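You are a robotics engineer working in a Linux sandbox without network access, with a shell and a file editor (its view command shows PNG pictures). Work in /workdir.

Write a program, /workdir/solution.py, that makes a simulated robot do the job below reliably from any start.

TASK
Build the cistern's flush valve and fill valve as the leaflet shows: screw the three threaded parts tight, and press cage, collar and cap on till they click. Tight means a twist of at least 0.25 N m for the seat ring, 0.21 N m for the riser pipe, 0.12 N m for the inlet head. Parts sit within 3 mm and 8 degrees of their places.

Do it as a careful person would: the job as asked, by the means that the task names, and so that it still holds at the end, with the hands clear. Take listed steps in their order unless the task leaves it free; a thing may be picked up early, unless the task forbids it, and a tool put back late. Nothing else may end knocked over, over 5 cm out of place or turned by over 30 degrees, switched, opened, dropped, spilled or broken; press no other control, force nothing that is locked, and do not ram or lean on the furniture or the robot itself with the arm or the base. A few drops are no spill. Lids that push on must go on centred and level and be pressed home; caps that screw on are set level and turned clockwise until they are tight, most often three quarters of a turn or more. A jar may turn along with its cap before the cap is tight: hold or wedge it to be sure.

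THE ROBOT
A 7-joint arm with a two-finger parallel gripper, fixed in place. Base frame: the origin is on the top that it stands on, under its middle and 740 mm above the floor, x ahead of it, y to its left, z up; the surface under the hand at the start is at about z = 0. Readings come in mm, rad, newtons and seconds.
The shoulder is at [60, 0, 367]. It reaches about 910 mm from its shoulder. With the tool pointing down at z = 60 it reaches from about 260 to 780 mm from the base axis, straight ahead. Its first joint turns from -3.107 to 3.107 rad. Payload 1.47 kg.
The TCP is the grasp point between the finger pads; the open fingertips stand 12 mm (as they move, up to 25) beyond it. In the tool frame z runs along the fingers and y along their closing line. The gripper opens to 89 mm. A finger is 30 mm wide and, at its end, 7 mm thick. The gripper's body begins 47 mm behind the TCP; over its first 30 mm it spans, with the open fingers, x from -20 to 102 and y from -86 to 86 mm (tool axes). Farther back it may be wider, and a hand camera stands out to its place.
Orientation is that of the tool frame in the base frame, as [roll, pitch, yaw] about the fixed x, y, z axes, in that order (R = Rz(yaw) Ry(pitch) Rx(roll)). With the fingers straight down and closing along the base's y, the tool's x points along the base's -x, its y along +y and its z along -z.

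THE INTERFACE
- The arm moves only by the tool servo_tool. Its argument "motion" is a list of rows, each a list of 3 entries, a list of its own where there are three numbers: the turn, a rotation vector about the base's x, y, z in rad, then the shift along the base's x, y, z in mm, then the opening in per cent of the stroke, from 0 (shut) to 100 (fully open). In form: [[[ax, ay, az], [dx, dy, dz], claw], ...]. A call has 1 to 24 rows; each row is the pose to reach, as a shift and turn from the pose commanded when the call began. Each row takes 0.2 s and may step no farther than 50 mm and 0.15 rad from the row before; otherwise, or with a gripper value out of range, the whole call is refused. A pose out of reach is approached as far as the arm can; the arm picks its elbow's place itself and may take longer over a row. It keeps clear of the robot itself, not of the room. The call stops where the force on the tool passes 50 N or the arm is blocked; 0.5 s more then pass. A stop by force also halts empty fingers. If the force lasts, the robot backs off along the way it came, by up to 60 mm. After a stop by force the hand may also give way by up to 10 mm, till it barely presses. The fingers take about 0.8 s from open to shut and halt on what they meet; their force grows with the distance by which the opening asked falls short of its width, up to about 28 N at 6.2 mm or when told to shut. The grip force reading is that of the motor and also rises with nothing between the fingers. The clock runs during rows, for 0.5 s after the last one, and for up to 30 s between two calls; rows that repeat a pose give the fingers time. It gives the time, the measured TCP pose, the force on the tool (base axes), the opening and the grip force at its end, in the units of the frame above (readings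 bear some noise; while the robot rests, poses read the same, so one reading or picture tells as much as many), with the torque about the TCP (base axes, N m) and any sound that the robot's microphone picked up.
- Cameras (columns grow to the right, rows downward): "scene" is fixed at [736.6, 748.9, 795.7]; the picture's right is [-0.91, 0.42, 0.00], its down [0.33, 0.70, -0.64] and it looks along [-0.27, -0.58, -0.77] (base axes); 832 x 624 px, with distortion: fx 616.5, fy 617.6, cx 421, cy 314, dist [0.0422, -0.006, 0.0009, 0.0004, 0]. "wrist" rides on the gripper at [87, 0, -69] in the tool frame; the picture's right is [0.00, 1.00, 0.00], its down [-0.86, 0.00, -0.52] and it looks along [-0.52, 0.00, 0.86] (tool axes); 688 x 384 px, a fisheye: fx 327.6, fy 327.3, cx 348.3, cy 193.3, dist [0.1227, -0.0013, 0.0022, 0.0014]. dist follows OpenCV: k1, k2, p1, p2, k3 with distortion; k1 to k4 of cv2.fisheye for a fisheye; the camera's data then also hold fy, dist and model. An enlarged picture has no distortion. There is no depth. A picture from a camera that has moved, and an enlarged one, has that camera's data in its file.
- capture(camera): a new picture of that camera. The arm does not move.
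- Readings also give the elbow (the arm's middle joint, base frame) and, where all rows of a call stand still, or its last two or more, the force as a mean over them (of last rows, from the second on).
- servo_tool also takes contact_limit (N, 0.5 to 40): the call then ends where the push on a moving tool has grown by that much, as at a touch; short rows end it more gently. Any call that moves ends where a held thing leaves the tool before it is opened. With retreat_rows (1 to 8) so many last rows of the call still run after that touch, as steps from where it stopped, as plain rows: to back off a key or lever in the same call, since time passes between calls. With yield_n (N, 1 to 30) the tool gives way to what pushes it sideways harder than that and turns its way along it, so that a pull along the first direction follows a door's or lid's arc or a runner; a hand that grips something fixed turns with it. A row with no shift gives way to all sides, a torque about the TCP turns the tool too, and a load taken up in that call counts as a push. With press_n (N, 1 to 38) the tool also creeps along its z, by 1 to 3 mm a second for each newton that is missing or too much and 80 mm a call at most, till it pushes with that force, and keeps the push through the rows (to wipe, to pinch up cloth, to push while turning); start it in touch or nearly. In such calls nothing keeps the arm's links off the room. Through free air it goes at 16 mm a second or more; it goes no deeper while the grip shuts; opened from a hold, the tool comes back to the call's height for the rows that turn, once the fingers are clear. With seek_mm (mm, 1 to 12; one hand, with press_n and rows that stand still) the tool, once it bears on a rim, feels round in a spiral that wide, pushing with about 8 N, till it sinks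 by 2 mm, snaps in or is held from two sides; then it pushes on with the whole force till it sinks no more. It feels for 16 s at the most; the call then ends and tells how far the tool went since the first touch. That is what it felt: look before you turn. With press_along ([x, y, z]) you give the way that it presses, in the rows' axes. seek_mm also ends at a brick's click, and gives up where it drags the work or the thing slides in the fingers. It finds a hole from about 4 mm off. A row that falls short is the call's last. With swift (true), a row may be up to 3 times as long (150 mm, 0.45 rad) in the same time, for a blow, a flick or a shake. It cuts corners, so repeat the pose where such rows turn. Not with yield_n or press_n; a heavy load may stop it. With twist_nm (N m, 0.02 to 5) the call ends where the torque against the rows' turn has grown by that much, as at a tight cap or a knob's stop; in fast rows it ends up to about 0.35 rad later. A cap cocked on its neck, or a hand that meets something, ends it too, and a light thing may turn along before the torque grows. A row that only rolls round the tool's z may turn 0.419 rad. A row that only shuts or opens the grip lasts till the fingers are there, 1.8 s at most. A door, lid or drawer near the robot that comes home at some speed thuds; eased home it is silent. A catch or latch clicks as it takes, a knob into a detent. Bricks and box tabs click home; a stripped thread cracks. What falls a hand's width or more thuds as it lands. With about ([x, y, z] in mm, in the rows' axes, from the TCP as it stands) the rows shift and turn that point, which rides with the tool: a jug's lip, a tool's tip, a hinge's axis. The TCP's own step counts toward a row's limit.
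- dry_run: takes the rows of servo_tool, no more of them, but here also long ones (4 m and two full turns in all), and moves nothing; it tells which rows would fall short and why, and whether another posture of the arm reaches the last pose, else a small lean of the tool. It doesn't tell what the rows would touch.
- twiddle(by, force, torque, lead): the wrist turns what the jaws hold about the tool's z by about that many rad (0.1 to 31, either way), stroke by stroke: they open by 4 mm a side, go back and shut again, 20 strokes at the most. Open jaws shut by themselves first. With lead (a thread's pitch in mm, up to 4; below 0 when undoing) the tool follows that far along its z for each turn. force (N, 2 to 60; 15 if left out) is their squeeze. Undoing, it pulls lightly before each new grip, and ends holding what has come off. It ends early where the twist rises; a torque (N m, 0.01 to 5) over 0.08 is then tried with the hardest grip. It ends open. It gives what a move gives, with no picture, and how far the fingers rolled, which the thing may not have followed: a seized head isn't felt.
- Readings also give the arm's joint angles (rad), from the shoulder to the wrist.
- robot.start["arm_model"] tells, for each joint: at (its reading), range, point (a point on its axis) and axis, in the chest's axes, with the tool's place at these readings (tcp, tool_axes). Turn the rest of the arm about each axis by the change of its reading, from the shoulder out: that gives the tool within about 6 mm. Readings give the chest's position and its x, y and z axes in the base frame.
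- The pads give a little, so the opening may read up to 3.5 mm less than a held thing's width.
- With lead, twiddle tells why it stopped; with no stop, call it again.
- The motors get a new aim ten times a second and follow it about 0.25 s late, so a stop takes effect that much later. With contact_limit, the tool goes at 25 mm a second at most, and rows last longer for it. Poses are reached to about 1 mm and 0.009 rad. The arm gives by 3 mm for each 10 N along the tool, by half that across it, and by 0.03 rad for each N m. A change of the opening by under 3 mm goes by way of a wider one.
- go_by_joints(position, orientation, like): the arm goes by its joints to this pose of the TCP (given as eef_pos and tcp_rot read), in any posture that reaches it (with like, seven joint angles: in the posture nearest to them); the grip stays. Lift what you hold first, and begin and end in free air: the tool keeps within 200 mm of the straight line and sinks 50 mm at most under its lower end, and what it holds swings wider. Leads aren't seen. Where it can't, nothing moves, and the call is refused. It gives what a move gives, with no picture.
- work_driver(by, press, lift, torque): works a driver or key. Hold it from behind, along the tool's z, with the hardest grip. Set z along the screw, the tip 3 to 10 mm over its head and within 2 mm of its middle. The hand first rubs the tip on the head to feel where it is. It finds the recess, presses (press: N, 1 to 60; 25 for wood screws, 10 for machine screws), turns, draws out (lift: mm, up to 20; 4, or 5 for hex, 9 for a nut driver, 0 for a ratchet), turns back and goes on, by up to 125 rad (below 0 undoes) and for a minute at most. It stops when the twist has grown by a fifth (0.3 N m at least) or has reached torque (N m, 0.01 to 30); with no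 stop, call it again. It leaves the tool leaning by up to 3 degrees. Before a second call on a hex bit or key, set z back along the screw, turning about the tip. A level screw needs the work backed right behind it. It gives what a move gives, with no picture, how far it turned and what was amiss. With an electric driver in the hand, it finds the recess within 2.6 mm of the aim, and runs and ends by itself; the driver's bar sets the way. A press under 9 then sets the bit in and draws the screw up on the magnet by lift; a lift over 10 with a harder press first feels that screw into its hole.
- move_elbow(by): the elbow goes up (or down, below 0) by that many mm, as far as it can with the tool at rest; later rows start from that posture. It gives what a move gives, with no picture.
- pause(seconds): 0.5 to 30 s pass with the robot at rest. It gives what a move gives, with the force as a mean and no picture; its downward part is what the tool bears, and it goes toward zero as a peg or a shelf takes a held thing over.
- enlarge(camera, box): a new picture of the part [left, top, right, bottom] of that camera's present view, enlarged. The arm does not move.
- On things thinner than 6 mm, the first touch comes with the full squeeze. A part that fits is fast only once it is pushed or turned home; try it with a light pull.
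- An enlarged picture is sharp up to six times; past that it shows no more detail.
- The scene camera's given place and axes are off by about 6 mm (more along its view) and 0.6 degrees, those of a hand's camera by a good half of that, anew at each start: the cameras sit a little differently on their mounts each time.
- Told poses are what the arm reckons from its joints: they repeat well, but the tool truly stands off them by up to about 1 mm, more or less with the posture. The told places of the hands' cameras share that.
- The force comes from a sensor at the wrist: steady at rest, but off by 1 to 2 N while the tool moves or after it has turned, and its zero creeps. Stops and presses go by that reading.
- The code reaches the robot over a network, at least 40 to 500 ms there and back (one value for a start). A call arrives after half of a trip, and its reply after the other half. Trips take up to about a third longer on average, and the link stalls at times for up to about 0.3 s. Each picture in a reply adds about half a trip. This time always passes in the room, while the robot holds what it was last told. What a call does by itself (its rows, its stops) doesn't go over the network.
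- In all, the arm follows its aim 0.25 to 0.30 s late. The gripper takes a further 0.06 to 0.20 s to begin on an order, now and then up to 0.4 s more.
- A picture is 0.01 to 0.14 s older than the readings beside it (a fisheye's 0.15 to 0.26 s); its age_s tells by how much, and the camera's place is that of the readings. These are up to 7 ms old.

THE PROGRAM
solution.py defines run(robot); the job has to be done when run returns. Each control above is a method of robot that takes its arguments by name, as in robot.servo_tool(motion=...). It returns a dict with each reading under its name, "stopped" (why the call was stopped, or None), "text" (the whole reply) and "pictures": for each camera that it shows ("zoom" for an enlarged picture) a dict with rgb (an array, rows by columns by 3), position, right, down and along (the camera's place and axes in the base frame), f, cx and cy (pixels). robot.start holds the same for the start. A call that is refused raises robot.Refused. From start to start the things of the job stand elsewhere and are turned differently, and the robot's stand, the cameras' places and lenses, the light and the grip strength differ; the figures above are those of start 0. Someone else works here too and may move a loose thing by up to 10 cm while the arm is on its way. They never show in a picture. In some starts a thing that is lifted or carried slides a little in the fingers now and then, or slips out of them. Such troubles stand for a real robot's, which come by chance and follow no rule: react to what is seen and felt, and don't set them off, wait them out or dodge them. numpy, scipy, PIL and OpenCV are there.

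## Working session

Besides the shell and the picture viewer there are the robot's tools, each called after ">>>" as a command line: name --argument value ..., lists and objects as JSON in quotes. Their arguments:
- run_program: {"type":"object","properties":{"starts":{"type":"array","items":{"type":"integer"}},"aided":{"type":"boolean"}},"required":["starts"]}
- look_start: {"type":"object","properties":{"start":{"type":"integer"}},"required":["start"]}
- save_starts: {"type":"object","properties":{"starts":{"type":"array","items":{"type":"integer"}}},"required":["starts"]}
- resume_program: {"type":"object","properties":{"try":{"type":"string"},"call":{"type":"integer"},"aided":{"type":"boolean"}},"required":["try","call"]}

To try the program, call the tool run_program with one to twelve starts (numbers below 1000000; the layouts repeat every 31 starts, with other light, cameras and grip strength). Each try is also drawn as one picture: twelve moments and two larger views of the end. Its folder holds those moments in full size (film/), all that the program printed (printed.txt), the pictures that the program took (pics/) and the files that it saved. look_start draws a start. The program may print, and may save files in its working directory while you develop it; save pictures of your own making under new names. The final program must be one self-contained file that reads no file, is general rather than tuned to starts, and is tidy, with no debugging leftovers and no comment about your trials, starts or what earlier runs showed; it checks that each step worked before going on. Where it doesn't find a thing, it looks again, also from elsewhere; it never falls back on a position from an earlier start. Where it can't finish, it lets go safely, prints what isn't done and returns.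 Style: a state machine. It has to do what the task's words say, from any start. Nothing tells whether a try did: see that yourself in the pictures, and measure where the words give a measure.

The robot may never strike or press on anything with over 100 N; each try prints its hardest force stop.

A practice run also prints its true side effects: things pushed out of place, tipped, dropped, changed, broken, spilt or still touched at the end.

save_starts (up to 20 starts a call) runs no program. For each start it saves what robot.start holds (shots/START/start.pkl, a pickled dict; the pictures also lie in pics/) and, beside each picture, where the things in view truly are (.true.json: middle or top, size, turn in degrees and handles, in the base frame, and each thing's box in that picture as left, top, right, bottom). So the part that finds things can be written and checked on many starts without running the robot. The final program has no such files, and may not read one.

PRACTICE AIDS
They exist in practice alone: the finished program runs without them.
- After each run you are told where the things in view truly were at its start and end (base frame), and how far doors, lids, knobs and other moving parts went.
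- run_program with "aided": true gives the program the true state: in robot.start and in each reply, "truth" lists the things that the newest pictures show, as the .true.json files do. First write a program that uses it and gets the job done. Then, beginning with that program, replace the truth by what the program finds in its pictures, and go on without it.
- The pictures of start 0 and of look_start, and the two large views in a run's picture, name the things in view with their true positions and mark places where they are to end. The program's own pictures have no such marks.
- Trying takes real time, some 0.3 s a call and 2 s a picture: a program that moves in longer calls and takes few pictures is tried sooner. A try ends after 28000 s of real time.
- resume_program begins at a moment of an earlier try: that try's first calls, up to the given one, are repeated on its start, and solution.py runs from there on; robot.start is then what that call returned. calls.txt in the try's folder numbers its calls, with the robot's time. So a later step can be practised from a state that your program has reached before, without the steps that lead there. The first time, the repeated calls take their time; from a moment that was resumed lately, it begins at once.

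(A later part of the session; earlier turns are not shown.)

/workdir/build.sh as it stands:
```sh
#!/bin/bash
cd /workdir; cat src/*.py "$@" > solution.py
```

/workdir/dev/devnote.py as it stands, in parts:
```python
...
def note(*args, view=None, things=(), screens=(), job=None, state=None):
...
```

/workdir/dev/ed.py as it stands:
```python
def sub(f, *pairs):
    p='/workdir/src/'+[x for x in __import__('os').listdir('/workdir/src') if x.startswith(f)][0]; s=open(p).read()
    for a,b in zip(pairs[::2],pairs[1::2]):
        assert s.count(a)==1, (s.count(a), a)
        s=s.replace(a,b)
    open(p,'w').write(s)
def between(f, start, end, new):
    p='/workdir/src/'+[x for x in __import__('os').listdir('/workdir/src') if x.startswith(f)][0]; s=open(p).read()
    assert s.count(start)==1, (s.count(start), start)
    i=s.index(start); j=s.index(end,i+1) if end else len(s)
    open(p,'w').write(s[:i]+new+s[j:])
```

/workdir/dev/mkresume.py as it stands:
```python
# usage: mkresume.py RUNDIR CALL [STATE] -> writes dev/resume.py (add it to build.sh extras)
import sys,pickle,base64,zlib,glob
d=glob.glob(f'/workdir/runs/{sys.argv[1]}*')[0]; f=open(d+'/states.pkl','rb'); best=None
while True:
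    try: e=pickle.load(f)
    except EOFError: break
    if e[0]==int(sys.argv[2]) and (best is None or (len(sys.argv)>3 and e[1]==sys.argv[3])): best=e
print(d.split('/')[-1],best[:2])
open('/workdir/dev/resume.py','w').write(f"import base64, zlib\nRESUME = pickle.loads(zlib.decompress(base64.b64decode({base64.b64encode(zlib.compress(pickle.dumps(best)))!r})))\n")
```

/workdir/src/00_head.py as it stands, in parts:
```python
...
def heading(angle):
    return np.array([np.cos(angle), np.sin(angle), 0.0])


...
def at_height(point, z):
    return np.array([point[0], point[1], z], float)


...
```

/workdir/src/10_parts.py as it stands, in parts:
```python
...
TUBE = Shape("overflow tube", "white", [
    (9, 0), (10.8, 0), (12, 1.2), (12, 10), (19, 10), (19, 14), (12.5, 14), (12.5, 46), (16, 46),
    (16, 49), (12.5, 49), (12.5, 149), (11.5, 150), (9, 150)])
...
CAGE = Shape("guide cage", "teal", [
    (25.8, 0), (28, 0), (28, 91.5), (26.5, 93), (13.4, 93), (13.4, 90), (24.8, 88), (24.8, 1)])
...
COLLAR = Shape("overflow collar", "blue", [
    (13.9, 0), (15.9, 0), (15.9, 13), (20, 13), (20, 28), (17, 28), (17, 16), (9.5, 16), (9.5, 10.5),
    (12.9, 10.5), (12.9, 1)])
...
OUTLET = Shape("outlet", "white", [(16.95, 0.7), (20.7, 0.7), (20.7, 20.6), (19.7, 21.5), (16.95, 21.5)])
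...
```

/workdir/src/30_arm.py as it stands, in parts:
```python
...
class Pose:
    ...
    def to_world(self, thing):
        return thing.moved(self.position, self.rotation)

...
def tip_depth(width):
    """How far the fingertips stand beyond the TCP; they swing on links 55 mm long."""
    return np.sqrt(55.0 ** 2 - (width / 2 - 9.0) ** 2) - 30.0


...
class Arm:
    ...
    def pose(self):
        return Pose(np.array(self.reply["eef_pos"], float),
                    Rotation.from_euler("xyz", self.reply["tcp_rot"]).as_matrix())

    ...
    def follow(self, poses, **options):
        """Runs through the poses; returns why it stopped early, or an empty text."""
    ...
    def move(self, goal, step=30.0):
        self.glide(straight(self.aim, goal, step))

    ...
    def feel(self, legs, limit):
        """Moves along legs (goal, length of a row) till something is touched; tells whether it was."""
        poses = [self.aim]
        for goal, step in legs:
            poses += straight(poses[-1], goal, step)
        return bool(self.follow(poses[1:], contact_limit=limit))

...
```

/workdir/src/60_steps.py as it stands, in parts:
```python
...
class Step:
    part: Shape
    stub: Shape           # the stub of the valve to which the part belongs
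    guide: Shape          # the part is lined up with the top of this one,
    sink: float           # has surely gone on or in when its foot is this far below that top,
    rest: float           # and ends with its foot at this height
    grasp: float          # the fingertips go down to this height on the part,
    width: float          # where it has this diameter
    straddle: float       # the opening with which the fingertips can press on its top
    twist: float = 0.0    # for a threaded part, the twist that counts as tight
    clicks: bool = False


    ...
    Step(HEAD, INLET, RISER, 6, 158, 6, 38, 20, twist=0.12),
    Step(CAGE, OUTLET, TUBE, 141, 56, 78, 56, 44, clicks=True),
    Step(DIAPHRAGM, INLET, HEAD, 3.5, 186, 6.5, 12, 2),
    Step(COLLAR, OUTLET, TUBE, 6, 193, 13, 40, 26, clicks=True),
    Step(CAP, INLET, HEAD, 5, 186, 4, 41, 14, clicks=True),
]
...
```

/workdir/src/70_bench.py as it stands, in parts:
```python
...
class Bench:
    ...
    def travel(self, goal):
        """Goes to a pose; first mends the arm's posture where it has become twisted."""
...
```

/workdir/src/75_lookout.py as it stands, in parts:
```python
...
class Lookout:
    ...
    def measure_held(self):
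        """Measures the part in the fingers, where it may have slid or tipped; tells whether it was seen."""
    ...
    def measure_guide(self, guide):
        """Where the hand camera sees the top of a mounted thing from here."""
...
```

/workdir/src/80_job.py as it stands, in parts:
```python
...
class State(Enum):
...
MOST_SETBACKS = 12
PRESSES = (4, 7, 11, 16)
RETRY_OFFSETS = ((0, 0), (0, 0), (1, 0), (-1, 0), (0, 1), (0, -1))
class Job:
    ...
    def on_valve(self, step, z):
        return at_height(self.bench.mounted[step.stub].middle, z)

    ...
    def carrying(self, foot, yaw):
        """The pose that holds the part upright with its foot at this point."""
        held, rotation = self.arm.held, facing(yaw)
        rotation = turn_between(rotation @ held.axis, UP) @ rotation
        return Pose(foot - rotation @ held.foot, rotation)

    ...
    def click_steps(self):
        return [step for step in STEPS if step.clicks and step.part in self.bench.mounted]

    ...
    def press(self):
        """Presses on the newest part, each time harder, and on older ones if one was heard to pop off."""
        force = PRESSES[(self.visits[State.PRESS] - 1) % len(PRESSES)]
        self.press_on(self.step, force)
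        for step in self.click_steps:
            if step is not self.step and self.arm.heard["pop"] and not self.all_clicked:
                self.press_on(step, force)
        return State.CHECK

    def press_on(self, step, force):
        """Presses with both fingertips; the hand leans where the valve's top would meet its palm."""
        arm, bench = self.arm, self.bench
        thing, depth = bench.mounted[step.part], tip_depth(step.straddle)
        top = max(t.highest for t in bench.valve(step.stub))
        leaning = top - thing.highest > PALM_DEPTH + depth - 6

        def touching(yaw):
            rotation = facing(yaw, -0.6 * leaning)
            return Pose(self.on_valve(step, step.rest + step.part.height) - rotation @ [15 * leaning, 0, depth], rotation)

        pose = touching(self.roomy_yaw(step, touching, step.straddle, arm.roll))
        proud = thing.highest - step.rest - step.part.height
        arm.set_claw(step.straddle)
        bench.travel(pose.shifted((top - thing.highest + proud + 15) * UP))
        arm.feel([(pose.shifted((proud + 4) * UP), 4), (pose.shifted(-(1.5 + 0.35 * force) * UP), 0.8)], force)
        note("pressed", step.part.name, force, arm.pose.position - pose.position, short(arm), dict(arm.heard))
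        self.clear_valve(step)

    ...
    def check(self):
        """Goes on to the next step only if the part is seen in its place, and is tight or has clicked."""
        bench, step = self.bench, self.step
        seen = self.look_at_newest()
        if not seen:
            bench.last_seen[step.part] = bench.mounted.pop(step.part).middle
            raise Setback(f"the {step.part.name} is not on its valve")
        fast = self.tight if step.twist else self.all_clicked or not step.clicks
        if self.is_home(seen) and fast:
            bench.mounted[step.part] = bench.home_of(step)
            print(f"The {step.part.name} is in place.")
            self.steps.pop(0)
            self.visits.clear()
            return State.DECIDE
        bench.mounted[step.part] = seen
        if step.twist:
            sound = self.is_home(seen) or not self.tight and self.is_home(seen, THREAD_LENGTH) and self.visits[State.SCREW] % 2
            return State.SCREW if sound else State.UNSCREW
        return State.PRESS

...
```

View /workdir/v/m.jpg

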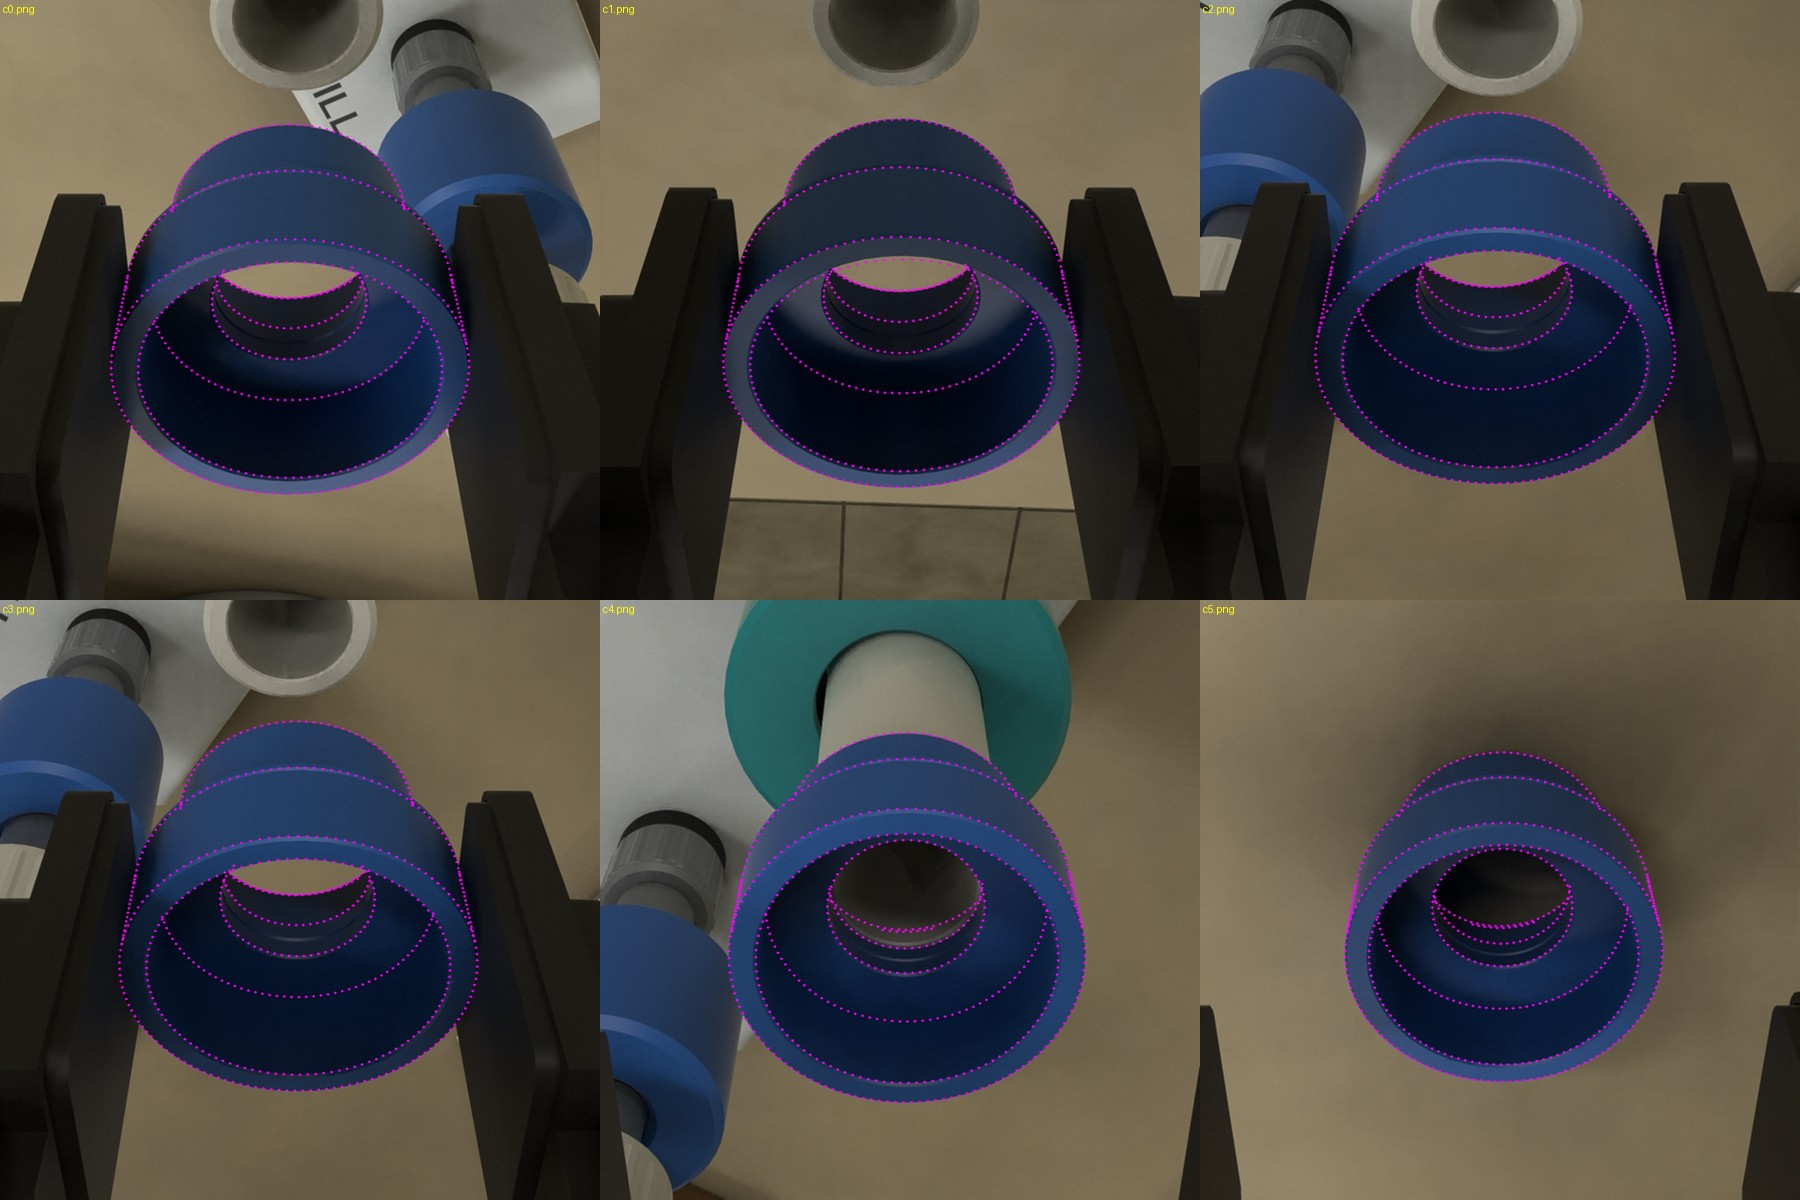

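```bash
cd /workdir/dev && python3 - <<'EOF'
from ed import *
sub('10','(13.9, 0), (15.9, 0), (15.9, 13), (20, 13), (20, 28)','(13.9, 0), (15.9, 0), (15.9, 15.8), (20, 15.8), (20, 28)')
sub('60','    clicks: bool = False\n','    click: float = 0.0    # for a part that clicks home, about the force that it takes\n',
 'Step(CAGE, OUTLET, TUBE, 141, 56, 78, 56, 44, clicks=True)','Step(CAGE, OUTLET, TUBE, 141, 56, 78, 56, 44, click=4)',
 '40, 26, clicks=True)','40, 26, click=4)','41, 14, clicks=True)','41, 14, click=18)')
sub('80','PRESSES = (4, 7, 11, 16)','PRESS_STEPS = (0, 4, 8, 14)',
 'force = PRESSES[(self.visits[State.PRESS] - 1) % len(PRESSES)]\n        self.press_on(self.step, force)','extra = PRESS_STEPS[(self.visits[State.PRESS] - 1) % len(PRESS_STEPS)]\n        self.press_on(self.step, extra)',
 '                self.press_on(step, force)','                self.press_on(step, extra)',
 'def press_on(self, step, force):','def press_on(self, step, extra):',
 'thing, depth = bench.mounted[step.part], tip_depth(step.straddle)','thing, depth, force = bench.mounted[step.part], tip_depth(step.straddle), max(step.click, 3) + extra',
 'if step.clicks and','if step.click and','or not step.clicks','or not step.click')
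EOF
grep "===== MOUNT overflow collar" ../runs/020_start0/trace.txt
cat > h1.py <<'EOF'
def hook(job):
    arm, bench, step = job.arm, job.bench, job.step
    guide, top = bench.mounted[step.guide], 203
    yaw = 0.314
    def look():
        bench.travel(job.carrying(job.on_valve(step, top + 20) - 20 * heading(yaw), yaw))
        job.lookout.measure_held()
        return job.lookout.measure_guide(guide)
    def attempt(mouth, dx, dy, limit, twist=0.0, row=1.2):
        m = mouth + [dx, dy, 0]
        arm.move(job.carrying(at_height(m, top + 12), yaw), 12)
        arm.move(job.carrying(at_height(m, top + 4), yaw), 4)
        before = arm.pose.to_world(arm.held).foot - mouth
        arm.feel([(job.carrying(at_height(m, mouth[2] - 6), yaw + twist), row)], limit)
        note("try", (dx, dy, limit, twist, row), "before", before, "after", arm.pose.to_world(arm.held).foot - mouth, bool(arm.reply["stopped"]), arm.reply["ft_force"], dict(arm.heard))
        arm.move(job.carrying(at_height(m, top + 4), yaw + twist), 3)
    mouth = look()
    for dx, dy in ((0, 0), (0, 0), (1, 0), (-1, 0), (0, 1), (0, -1), (-1, 1), (1, -1), (0, 0)):
        attempt(mouth, dx, dy, 4)
    mouth = look()
    for dx, dy in ((0, 0), (1, 0), (-1, 0), (0, 1), (0, -1), (1, -1)):
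        attempt(mouth, dx, dy, 4, 0.4)
    mouth = look()
    for dx, dy in ((0, 0), (1, 0), (-1, 0), (0, 1), (0, -1), (1, -1)):
        attempt(mouth, dx, dy, 9)
    look()
    return State.END
EOF
cd .. && python3 dev/mkresume.py 020 $(grep "===== MOUNT overflow collar" runs/020_start0/trace.txt | head -1 | sed 's/.*call \([0-9]*\).*/\1/') MOUNT && ./build.sh dev/devnote.py dev/resume.py dev/h1.py
```

```text
 751.2 ===== MOUNT overflow collar overflow collar call 543 real 947 cpu 83
 768.8 ===== MOUNT overflow collar overflow collar call 554 real 969 cpu 87
 784.4 ===== MOUNT overflow collar overflow collar call 565 real 987 cpu 89
 801.8 ===== MOUNT overflow collar overflow collar call 576 real 1008 cpu 92
020_start0 (543, 'MOUNT')
```

```bash
cd /workdir && head -5 runs/020_start0/calls.txt; sed -n 540,548p runs/020_start0/calls.txt | cut -c1-150; sed -n 541,546p runs/020_start0/log.txt | cut -c1-140; wc -l runs/020_start0/calls.txt runs/020_start0/log.txt
```

```text
1 0.1 s capture
2 4.2 s enlarge
3 4.4 s enlarge
4 6.1 s move_elbow
5 6.2 s dry_run
540 746.8 s servo_tool
541 748.6 s servo_tool
542 749.8 s servo_tool
543 751.2 s servo_tool
544 751.3 s dry_run
545 754.9 s servo_tool
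546 756.0 s pause
547 756.0 s enlarge
548 759.2 s enlarge
541 servo_tool {'contact_limit': 4, 'rows': 6, 'last': '([-0.001 0.000 -0.001], [-0.03 -0.03 -21.64], 63.06)'} -> clock: 748.6 | eef_pos: [4
542 servo_tool {'rows': 1, 'last': '([0.000 0.000 0.000], [0.000 0.000 0.000], 0.00)'} -> clock: 749.8 | eef_pos: [492.7, 402.0, 37.0] | tcp
543 servo_tool {'rows': 4, 'last': '([-0.000 -0.000 0.000], [-0.06 -0.03 34.95], 0.00)'} -> clock: 751.2 | eef_pos: [492.1, 402.0, 72.1] | t
544 dry_run {'rows': 15, 'last': '([0.001 -0.002 -0.437], [43.55 -248.65 188.08], 0.00)'} -> every row is in reach
545 servo_tool {'rows': 15, 'last': '([0.001 -0.002 -0.437], [43.55 -248.65 188.08], 0.00)'} -> clock: 754.9 | eef_pos: [536.1, 152.9, 260.2
546 pause {'seconds': 0.5} -> clock: 756.0 | eef_pos: [536.0, 153.1, 260.2] | tcp_rot: [-3.141, 0.002, 0.314] | ft_force: [-0.3, -0.4, -0.1]
   632 runs/020_start0/calls.txt
   632 runs/020_start0/log.txt
  1264 total
```

>>> resume_program --try "020_start0" --call 543

```text
start 0: the program ran to its end; ended at 895 s after 102 calls; force stops 0; side effects: cv mouth is still touched; picture: runs/021_start0/film.png
truly, at the start (base frame, mm): outlet gasket middle [504.0, 271.0, 4.0], turned -15.0 degrees; flush seal middle [548.0, 521.0, 4.0], turned 44.0 degrees; overflow tube middle [152.0, -245.0, 75.0], turned -55.0 degrees; flush float middle [645.0, 376.0, 13.0], turned 165.0 degrees; inlet washer middle [301.0, -126.0, 4.0], turned 35.0 degrees; fill float middle [441.0, -217.0, 22.0], turned -117.0 degrees; inlet filter middle [292.0, 121.0, 15.0], turned -26.0 degrees; diaphragm middle [230.0, 16.0, 8.0], turned 120.0 degrees; seat ring middle [798.0, 176.0, 14.0], turned 74.0 degrees; guide cage middle [629.0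, 6.0, 47.0], turned -64.0 degrees; overflow collar middle [493.0, 402.0, 14.0], turned -123.0 degrees; riser pipe middle [375.0, -134.0, 81.0], turned -135.0 degrees; inlet head middle [201.0, -110.0, 19.0], turned 116.0 degrees; head cap middle [256.0, -284.0, 11.0], turned -161.0 degrees; leaflet middle [781.0, -92.0, 133.0], turned -134.0 degrees; peg block middle [375.0, -134.0, 20.0], turned -135.0 degrees
truly, at the end (base frame, mm): outlet gasket middle [555.0, 159.0, 34.0], turned -28.0 degrees; flush seal middle [555.0, 159.0, 59.0], turned 18.0 degrees; overflow tube middle [555.0, 159.0, 128.0], turned 20.0 degrees; flush float middle [555.0, 159.0, 116.0], turned 149.0 degrees; inlet washer middle [474.0, 78.0, 34.0], turned 89.0 degrees; fill float middle [474.0, 78.0, 116.0], turned -83.0 degrees; seat ring middle [555.0, 159.0, 52.0], turned 144.0 degrees; guide cage middle [555.0, 159.0, 103.0], turned -47.0 degrees; overflow collar middle [536.0, 153.0, 237.0], turned -148.0 degrees; riser pipe middle [474.0, 78.0, 105.0], turned -41.0 degrees; inlet head middle [474.0, 78.0, 176.0], turned -127.0 degrees; head cap middle [256.0, -284.0, 11.0], turned -161.0 degrees; leaflet middle [781.0, -92.0, 133.0], turned -134.0 degrees; peg block middle [375.0, -134.0, 20.0], turned -135.0 degrees
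892 Not done: the overflow collar.
892 Not done: the head cap.
```

```bash
cd /workdir; cut -c1-200 runs/021_start0/trace.txt
```

```text
 756.0 in hand [-0.87 -0.68 22.56] [0.007 -0.001 -1.000] moved [-0.533 -0.678 -0.441] 0.77  <n001>
 756.0 guide [0.482 -0.630 0.848] [-0.004 -0.001 1.000] 0.87  <n002>
 763.6 try (0, 0, 4, 0.00, 1.20) before [0.28 0.23 2.88] after [0.48 0.23 -5.92] False (-0.40, -0.20, -0.10) {'snap': 1, 'pop': 0} 
 769.2 try (0, 0, 4, 0.00, 1.20) before [-0.28 0.25 3.69] after [-0.38 0.05 -6.41] False (-0.20, -0.40, -0.10) {'snap': 1, 'pop': 0} 
 775.0 try (1, 0, 4, 0.00, 1.20) before [0.65 -0.25 2.79] after [1.45 0.35 -2.01] True (-0.50, 0.40, 0.00) {'snap': 1, 'pop': 0} 
 780.1 try (-1, 0, 4, 0.00, 1.20) before [-0.52 0.04 2.78] after [-0.82 -0.46 -5.92] False (0.10, 0.00, -0.30) {'snap': 1, 'pop': 0} 
 785.9 try (0, 1, 4, 0.00, 1.20) before [-0.09 0.74 3.09] after [0.37 1.08 -2.51] True (-0.10, 0.10, -0.10) {'snap': 1, 'pop': 0} 
 791.2 try (0, -1, 4, 0.00, 1.20) before [-0.13 -1.02 3.09] after [0.27 -1.22 -2.51] True (0.40, 0.30, 0.80) {'snap': 1, 'pop': 0} 
 796.2 try (-1, 1, 4, 0.00, 1.20) before [-1.06 0.91 3.09] after [-1.73 0.69 -6.31] False (0.10, 0.40, -0.40) {'snap': 1, 'pop': 0} 
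 801.8 try (1, -1, 4, 0.00, 1.20) before [1.4 -1.34 3.78] after [1.7 -1.14 -1.72] True (-0.30, -0.20, 0.50) {'snap': 1, 'pop': 0} 
 807.1 try (0, 0, 4, 0.00, 1.20) before [0.3 -0.04 3.48] after [0.2 0.06 -2.32] True (0.00, 0.10, -0.20) {'snap': 1, 'pop': 0} 
 810.2 in hand [-1.1 -0.91 22.8] [0.013 -0.001 -1.000] moved [-0.229 -0.233 0.245] 0.78  <n003>
 810.2 guide [0.411 -0.583 0.802] [-0.004 -0.000 1.000] 0.87  <n004>
 818.1 try (0, 0, 4, 0.40, 1.20) before [-0.19 -0.38 2.48] after [0.19 -0.33 -6.12] False (-0.30, 0.20, -0.10) {'snap': 1, 'pop': 0} 
 824.3 try (1, 0, 4, 0.40, 1.20) before [1.23 -0.33 2.58] after [0.97 -0.31 -6.51] False (-0.40, -0.40, -0.30) {'snap': 1, 'pop': 0} 
 830.5 try (-1, 0, 4, 0.40, 1.20) before [-1.47 0.78 3.19] after [-1.53 -0.41 -5.91] False (0.00, -0.40, -0.20) {'snap': 1, 'pop': 0} 
 836.7 try (0, 1, 4, 0.40, 1.20) before [-0.34 1.02 2.98] after [0.19 0.61 -6.02] False (0.20, 0.10, 0.00) {'snap': 1, 'pop': 0} 
 842.7 try (0, -1, 4, 0.40, 1.20) before [0.09 -0.67 3.39] after [0.26 -1.33 -6.21] False (0.00, -0.10, -0.10) {'snap': 1, 'pop': 0} 
 848.9 try (1, -1, 4, 0.40, 1.20) before [1.19 -0.75 3.28] after [1.54 -0.38 -2.72] True (-0.10, 0.10, -0.10) {'snap': 1, 'pop': 0} 
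 853.1 in hand [-0.88 -0.44 22.54] [0.019 -0.001 -1.000] moved [0.214 0.475 -0.259] 0.75  <n005>
 853.1 guide [0.517 -0.458 0.857] [-0.005 -0.002 1.000] 0.86  <n006>
 860.8 try (0, 0, 9, 0.00, 1.20) before [0.46 0.4 2.99] after [1.24 0.29 -2.41] False (-0.80, -0.50, 4.90) {'snap': 1, 'pop': 0} 
 866.4 try (1, 0, 9, 0.00, 1.20) before [1.47 0.07 3.19] after [2.1 -0.14 -2.91] False (-0.70, 0.00, 4.70) {'snap': 1, 'pop': 0} 
 872.0 try (-1, 0, 9, 0.00, 1.20) before [-0.69 0.09 2.49] after [-0.26 0.3 -5.71] False (0.30, -0.50, -0.40) {'snap': 1, 'pop': 0} 
 877.6 try (0, 1, 9, 0.00, 1.20) before [-0.06 0.84 2.89] after [-0.26 1.34 -5.81] False (-0.40, -0.20, 0.30) {'snap': 1, 'pop': 0} 
 883.0 try (0, -1, 9, 0.00, 1.20) before [0.14 -1.06 3.29] after [0.34 -0.96 -6.01] False (-0.10, 0.40, -0.30) {'snap': 1, 'pop': 0} 
 888.6 try (1, -1, 9, 0.00, 1.20) before [1.14 -1.06 2.89] after [0.74 -0.96 -5.91] False (-0.30, 0.30, 0.10) {'snap': 1, 'pop': 0} 
 892.1 in hand [-0.93 -0.65 22.62] [0.070 0.000 -0.998] moved [-0.049 -0.215 0.074] 0.76  <n007>
 892.1 guide [0.623 -0.392 0.751] [-0.004 -0.001 1.000] 0.86  <n008>
Not done: the overflow collar.
Not done: the head cap.
```

```bash
cd /workdir/dev && cat > h1.py <<'EOF'
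def hook(job):
    arm, bench, step = job.arm, job.bench, job.step
    guide, top = bench.mounted[step.guide], 203
    yaw = 0.314
    def look():
        bench.travel(job.carrying(job.on_valve(step, top + 20) - 20 * heading(yaw), yaw))
        job.lookout.measure_held()
        return job.lookout.measure_guide(guide)
    def attempt(mouth, dx, dy, radius, twist, push):
        m = mouth + [dx, dy, 0]
        arm.move(job.carrying(at_height(m, top + 4), yaw), 4)
        b = arm.feel([(job.carrying(at_height(m, mouth[2] - 7), yaw), 1.2)], 3)
        foot = arm.pose.to_world(arm.held).foot
        note("try", (dx, dy), "after", foot - mouth, b, arm.reply["ft_force"], dict(arm.heard))
        if foot[2] > mouth[2] - 4.5:
            poses = [job.carrying(at_height(m, foot[2] - push) + radius * heading(a), yaw + twist * np.sin(2 * a)) for a in np.linspace(0, 2 * np.pi, 13)]
            b = arm.follow(poses + [job.carrying(at_height(m, foot[2] - push), yaw)], contact_limit=6)
            note("   wiggle", (radius, twist, push), arm.pose.to_world(arm.held).foot - mouth, bool(b), arm.reply["ft_force"])
            b = arm.feel([(job.carrying(at_height(m, mouth[2] - 7), yaw), 1.2)], 3)
            note("   on", arm.pose.to_world(arm.held).foot - mouth, b, arm.reply["ft_force"], dict(arm.heard))
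        arm.move(job.carrying(at_height(m, top + 4), yaw), 3)
    for args in ((1.2, 0.1, 1.5), (1.2, 0.0, 1.5), (0.0, 0.12, 1.5)):
        mouth = look()
        for dx, dy in ((1, 0), (1, -1), (0, 1), (1.5, 0), (0.5, -1.5), (1, 1), (1.5, -1)):
            attempt(mouth, dx, dy, *args)
    look()
    return State.END
EOF
cd .. && ./build.sh dev/devnote.py dev/resume.py dev/h1.py
```

```text
(no output)
```

>>> resume_program --try "020_start0" --call 543

```text
start 0: the program ran to its end; ended at 961 s after 120 calls; force stops 0; side effects: cv mouth is still touched; picture: runs/022_start0/film.png
truly, at the start (base frame, mm): outlet gasket middle [504.0, 271.0, 4.0], turned -15.0 degrees; flush seal middle [548.0, 521.0, 4.0], turned 44.0 degrees; overflow tube middle [152.0, -245.0, 75.0], turned -55.0 degrees; flush float middle [645.0, 376.0, 13.0], turned 165.0 degrees; inlet washer middle [301.0, -126.0, 4.0], turned 35.0 degrees; fill float middle [441.0, -217.0, 22.0], turned -117.0 degrees; inlet filter middle [292.0, 121.0, 15.0], turned -26.0 degrees; diaphragm middle [230.0, 16.0, 8.0], turned 120.0 degrees; seat ring middle [798.0, 176.0, 14.0], turned 74.0 degrees; guide cage middle [629.0, 6.0, 47.0], turned -64.0 degrees; overflow collar middle [493.0, 402.0, 14.0], turned -123.0 degrees; riser pipe middle [375.0, -134.0, 81.0], turned -135.0 degrees; inlet head middle [201.0, -110.0, 19.0], turned 116.0 degrees; head cap middle [256.0, -284.0, 11.0], turned -161.0 degrees; leaflet middle [781.0, -92.0, 133.0], turned -134.0 degrees; peg block middle [375.0, -134.0, 20.0], turned -135.0 degrees
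truly, at the end (base frame, mm): outlet gasket middle [555.0, 159.0, 34.0], turned -28.0 degrees; flush seal middle [555.0, 160.0, 59.0], turned 17.0 degrees; overflow tube middle [555.0, 159.0, 128.0], turned 13.0 degrees; flush float middle [555.0, 160.0, 116.0], turned 141.0 degrees; inlet washer middle [474.0, 78.0, 34.0], turned 89.0 degrees; fill float middle [474.0, 78.0, 116.0], turned -83.0 degrees; seat ring middle [555.0, 159.0, 52.0], turned 144.0 degrees; guide cage middle [555.0, 159.0, 103.0], turned -47.0 degrees; overflow collar middle [536.0, 153.0, 237.0], turned -161.0 degrees; riser pipe middle [474.0, 78.0, 105.0], turned -41.0 degrees; inlet head middle [474.0, 78.0, 176.0], turned -127.0 degrees; head cap middle [256.0, -284.0, 11.0], turned -161.0 degrees; leaflet middle [781.0, -92.0, 133.0], turned -134.0 degrees; peg block middle [375.0, -134.0, 20.0], turned -135.0 degrees
958 Not done: the overflow collar.
958 Not done: the head cap.
```

```bash
cd /workdir; cut -c1-200 runs/022_start0/trace.txt
```

```text
 756.0 in hand [-0.86 -0.67 22.54] [0.007 -0.000 -1.000] moved [-0.520 -0.671 -0.456] 0.77  <n001>
 756.0 guide [0.481 -0.634 0.844] [-0.004 -0.001 1.000] 0.86  <n002>
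 763.5 try (1, 0) after [1.23 0.38 -1.49] True (0.30, -0.30, 0.40) {'snap': 1, 'pop': 0} 
 766.9    wiggle (1.20, 0.10, 1.50) [1.39 0.19 -3.29] False (0.00, 0.20, -0.10) 
 768.3    on [0.99 -0.01 -7.19] False (0.10, -0.30, -0.30) {'snap': 1, 'pop': 0} 
 772.4 try (1, -1) after [1.59 -1.01 -0.69] True (0.30, 0.10, 0.60) {'snap': 1, 'pop': 0} 
 775.8    wiggle (1.20, 0.10, 1.50) [1.27 -0.83 -2.49] False (0.20, 0.10, 0.10) 
 777.4    on [1.19 -0.91 -7.59] False (-0.40, 0.10, -0.10) {'snap': 1, 'pop': 0} 
 781.8 try (0, 1) after [0.09 1.29 -1.99] True (0.30, 0.00, 0.20) {'snap': 1, 'pop': 0} 
 785.2    wiggle (1.20, 0.10, 1.50) [0.4 0.75 -3.99] False (-0.50, 0.40, 0.10) 
 786.4    on [0.2 0.95 -6.69] False (0.30, 0.00, -0.30) {'snap': 1, 'pop': 0} 
 790.3 try (1.50, 0) after [2.1 -0.15 -0.49] True (0.10, 0.00, 0.30) {'snap': 1, 'pop': 0} 
 793.7    wiggle (1.20, 0.10, 1.50) [1.38 -0.81 -2.09] False (0.10, 0.10, 0.50) 
 795.4    on [1.58 -0.81 -7.19] False (-0.10, -0.10, 0.30) {'snap': 1, 'pop': 0} 
 799.5 try (0.50, -1.50) after [0.98 -1.81 -0.69] True (-0.30, 0.10, 1.10) {'snap': 1, 'pop': 0} 
 802.9    wiggle (1.20, 0.10, 1.50) [0.63 -1.41 -0.79] False (0.60, -0.70, 2.70) 
 804.1    on [0.73 -1.41 -0.79] True (0.20, -0.40, 1.00) {'snap': 1, 'pop': 0} 
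 808.1 try (1, 1) after [1.03 1.29 -1.19] True (0.00, -0.20, 0.60) {'snap': 1, 'pop': 0} 
 811.5    wiggle (1.20, 0.10, 1.50) [1.28 1.05 -2.5] False (-0.20, 0.40, 0.20) 
 813.0    on [1.58 0.95 -7.8] False (-0.10, 0.10, 0.10) {'snap': 1, 'pop': 0} 
 817.1 try (1.50, -1) after [1.88 -1.15 -0.5] True (0.40, -0.20, 0.70) {'snap': 1, 'pop': 0} 
 820.5    wiggle (1.20, 0.10, 1.50) [2.02 -0.97 -0.59] False (0.40, 0.50, 2.80) 
 821.7    on [2.08 -0.76 -0.59] True (-0.20, 0.00, 0.60) {'snap': 1, 'pop': 0} 
 824.8 in hand [-1.03 -0.73 22.62] [0.013 -0.000 -1.000] moved [-0.177 -0.054 0.072] 0.77  <n003>
 824.8 guide [-0.158 0.977 0.818] [-0.004 0.000 1.000] 0.87  <n004>
 831.8 try (1, 0) after [1.7 0.29 -1.25] True (-0.30, -0.30, 0.20) {'snap': 1, 'pop': 0} 
 835.2    wiggle (1.20, 0.00, 1.50) [1.3 0.09 -3.15] False (-0.20, 0.40, -0.50) 
 836.6    on [1.5 0.09 -6.75] False (0.30, 0.10, 0.00) {'snap': 1, 'pop': 0} 
 841.0 try (1, -1) after [1.4 -0.61 -2.05] True (0.00, 0.50, 0.30) {'snap': 1, 'pop': 0} 
 844.4    wiggle (1.20, 0.00, 1.50) [1.08 -1.28 -3.45] False (-0.10, -0.60, -0.30) 
 845.6    on [1.08 -1.48 -7.05] False (-0.20, 0.00, 0.00) {'snap': 1, 'pop': 0} 
 850.0 try (0, 1) after [0.48 0.42 -2.75] True (-0.20, 0.10, 0.40) {'snap': 1, 'pop': 0} 
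 853.4    wiggle (1.20, 0.00, 1.50) [0.48 0.62 -3.95] False (-0.20, -0.10, 0.10) 
 854.6    on [-0.32 0.82 -6.55] False (0.40, 0.10, -0.20) {'snap': 1, 'pop': 0} 
 859.0 try (1.50, 0) after [1.68 0.12 -1.95] True (0.00, 0.10, 0.50) {'snap': 1, 'pop': 0} 
 862.4    wiggle (1.20, 0.00, 1.50) [1.73 -0.13 -3.55] False (0.00, -0.60, 0.20) 
 863.6    on [1.73 -0.13 -6.65] False (0.10, 0.00, -0.20) {'snap': 1, 'pop': 0} 
 868.2 try (0.50, -1.50) after [0.63 -1.53 -7.45] False (-0.10, 0.30, -0.40) {'snap': 1, 'pop': 0} 
 872.4 try (1, 1) after [1.33 1.17 -1.45] True (-0.10, -0.10, -0.20) {'snap': 1, 'pop': 0} 
 875.8    wiggle (1.20, 0.00, 1.50) [1.53 0.87 -2.65] False (-0.20, -0.20, 0.10) 
 877.0    on [1.63 0.87 -2.75] True (-0.50, -0.20, 0.90) {'snap': 1, 'pop': 0} 
 881.2 try (1.50, -1) after [2.03 -0.53 -2.15] True (-0.20, -0.10, 0.40) {'snap': 1, 'pop': 0} 
 884.6    wiggle (1.20, 0.00, 1.50) [1.63 -0.63 -3.85] False (-0.10, 0.50, 0.00) 
 885.8    on [1.63 -0.73 -7.45] False (0.20, -0.40, 0.10) {'snap': 1, 'pop': 0} 
 889.3 in hand [-1.01 -1.01 22.31] [0.013 -0.002 -1.000] moved [0.018 -0.282 -0.303] 0.74  <n005>
 889.3 guide [0.538 0.272 0.851] [-0.005 -0.001 1.000] 0.85  <n006>
 896.9 try (1, 0) after [1.27 0.07 -1.97] True (0.10, 0.30, 0.60) {'snap': 1, 'pop': 0} 
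 900.3    wiggle (0.00, 0.12, 1.50) [0.73 -0.05 -3.17] False (-0.20, 0.00, -0.60) 
 901.5    on [0.83 -0.05 -6.37] False (0.30, 0.10, 0.10) {'snap': 1, 'pop': 0} 
 905.8 try (1, -1) after [0.93 -1.05 -2.17] True (-0.40, -0.20, 0.10) {'snap': 1, 'pop': 0} 
 909.2    wiggle (0.00, 0.12, 1.50) [0.94 -1.5 -3.58] False (-0.20, 0.00, 0.10) 
 910.5    on [0.81 -1.31 -6.98] False (0.40, -0.10, -0.10) {'snap': 1, 'pop': 0} 
 914.9 try (0, 1) after [0.47 0.58 -2.68] True (-0.10, 0.30, -0.10) {'snap': 1, 'pop': 0} 
 918.3    wiggle (0.00, 0.12, 1.50) [0.06 0.86 -3.77] False (0.20, -0.30, -0.10) 
 919.5    on [0.26 0.76 -6.37] False (0.10, -0.20, -0.30) {'snap': 1, 'pop': 0} 
 923.8 try (1.50, 0) after [1.83 -0.05 -1.87] True (-0.30, 0.50, 0.50) {'snap': 1, 'pop': 0} 
 927.2    wiggle (0.00, 0.12, 1.50) [1.39 -0.35 -3.68] False (-0.20, -0.10, -0.40) 
 928.6    on [1.59 -0.55 -7.38] False (0.00, 0.20, 0.30) {'snap': 1, 'pop': 0} 
 933.0 try (0.50, -1.50) after [0.79 -1.25 -2.38] True (-0.10, 0.20, 0.80) {'snap': 1, 'pop': 0} 
 936.4    wiggle (0.00, 0.12, 1.50) [0.52 -1.89 -3.27] False (0.00, 0.70, -0.30) 
 937.6    on [0.72 -1.79 -7.17] False (-0.30, -0.30, -0.20) {'snap': 1, 'pop': 0} 
 941.9 try (1, 1) after [1.32 0.81 -1.97] True (-0.30, -0.30, 0.70) {'snap': 1, 'pop': 0} 
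 945.3    wiggle (0.00, 0.12, 1.50) [1.08 1.28 -3.17] False (0.40, 0.30, -0.30) 
 946.5    on [1.18 1.18 -6.67] False (-0.30, -0.10, -0.40) {'snap': 1, 'pop': 0} 
 950.7 try (1.50, -1) after [1.88 -1.32 -1.27] True (0.10, -0.10, 0.00) {'snap': 1, 'pop': 0} 
 954.1    wiggle (0.00, 0.12, 1.50) [1.12 -1.19 -2.37] False (-0.20, 0.60, 1.50) 
 955.3    on [1.12 -0.99 -2.57] True (0.00, -0.10, 0.30) {'snap': 1, 'pop': 0} 
 958.4 in hand [-0.71 -0.74 21.89] [0.014 -0.001 -1.000] moved [0.299 0.264 -0.425] 0.79  <n007>
 958.4 guide [0.734 -0.032 0.991] [-0.006 -0.001 1.000] 0.86  <n008>
Not done: the overflow collar.
Not done: the head cap.
```

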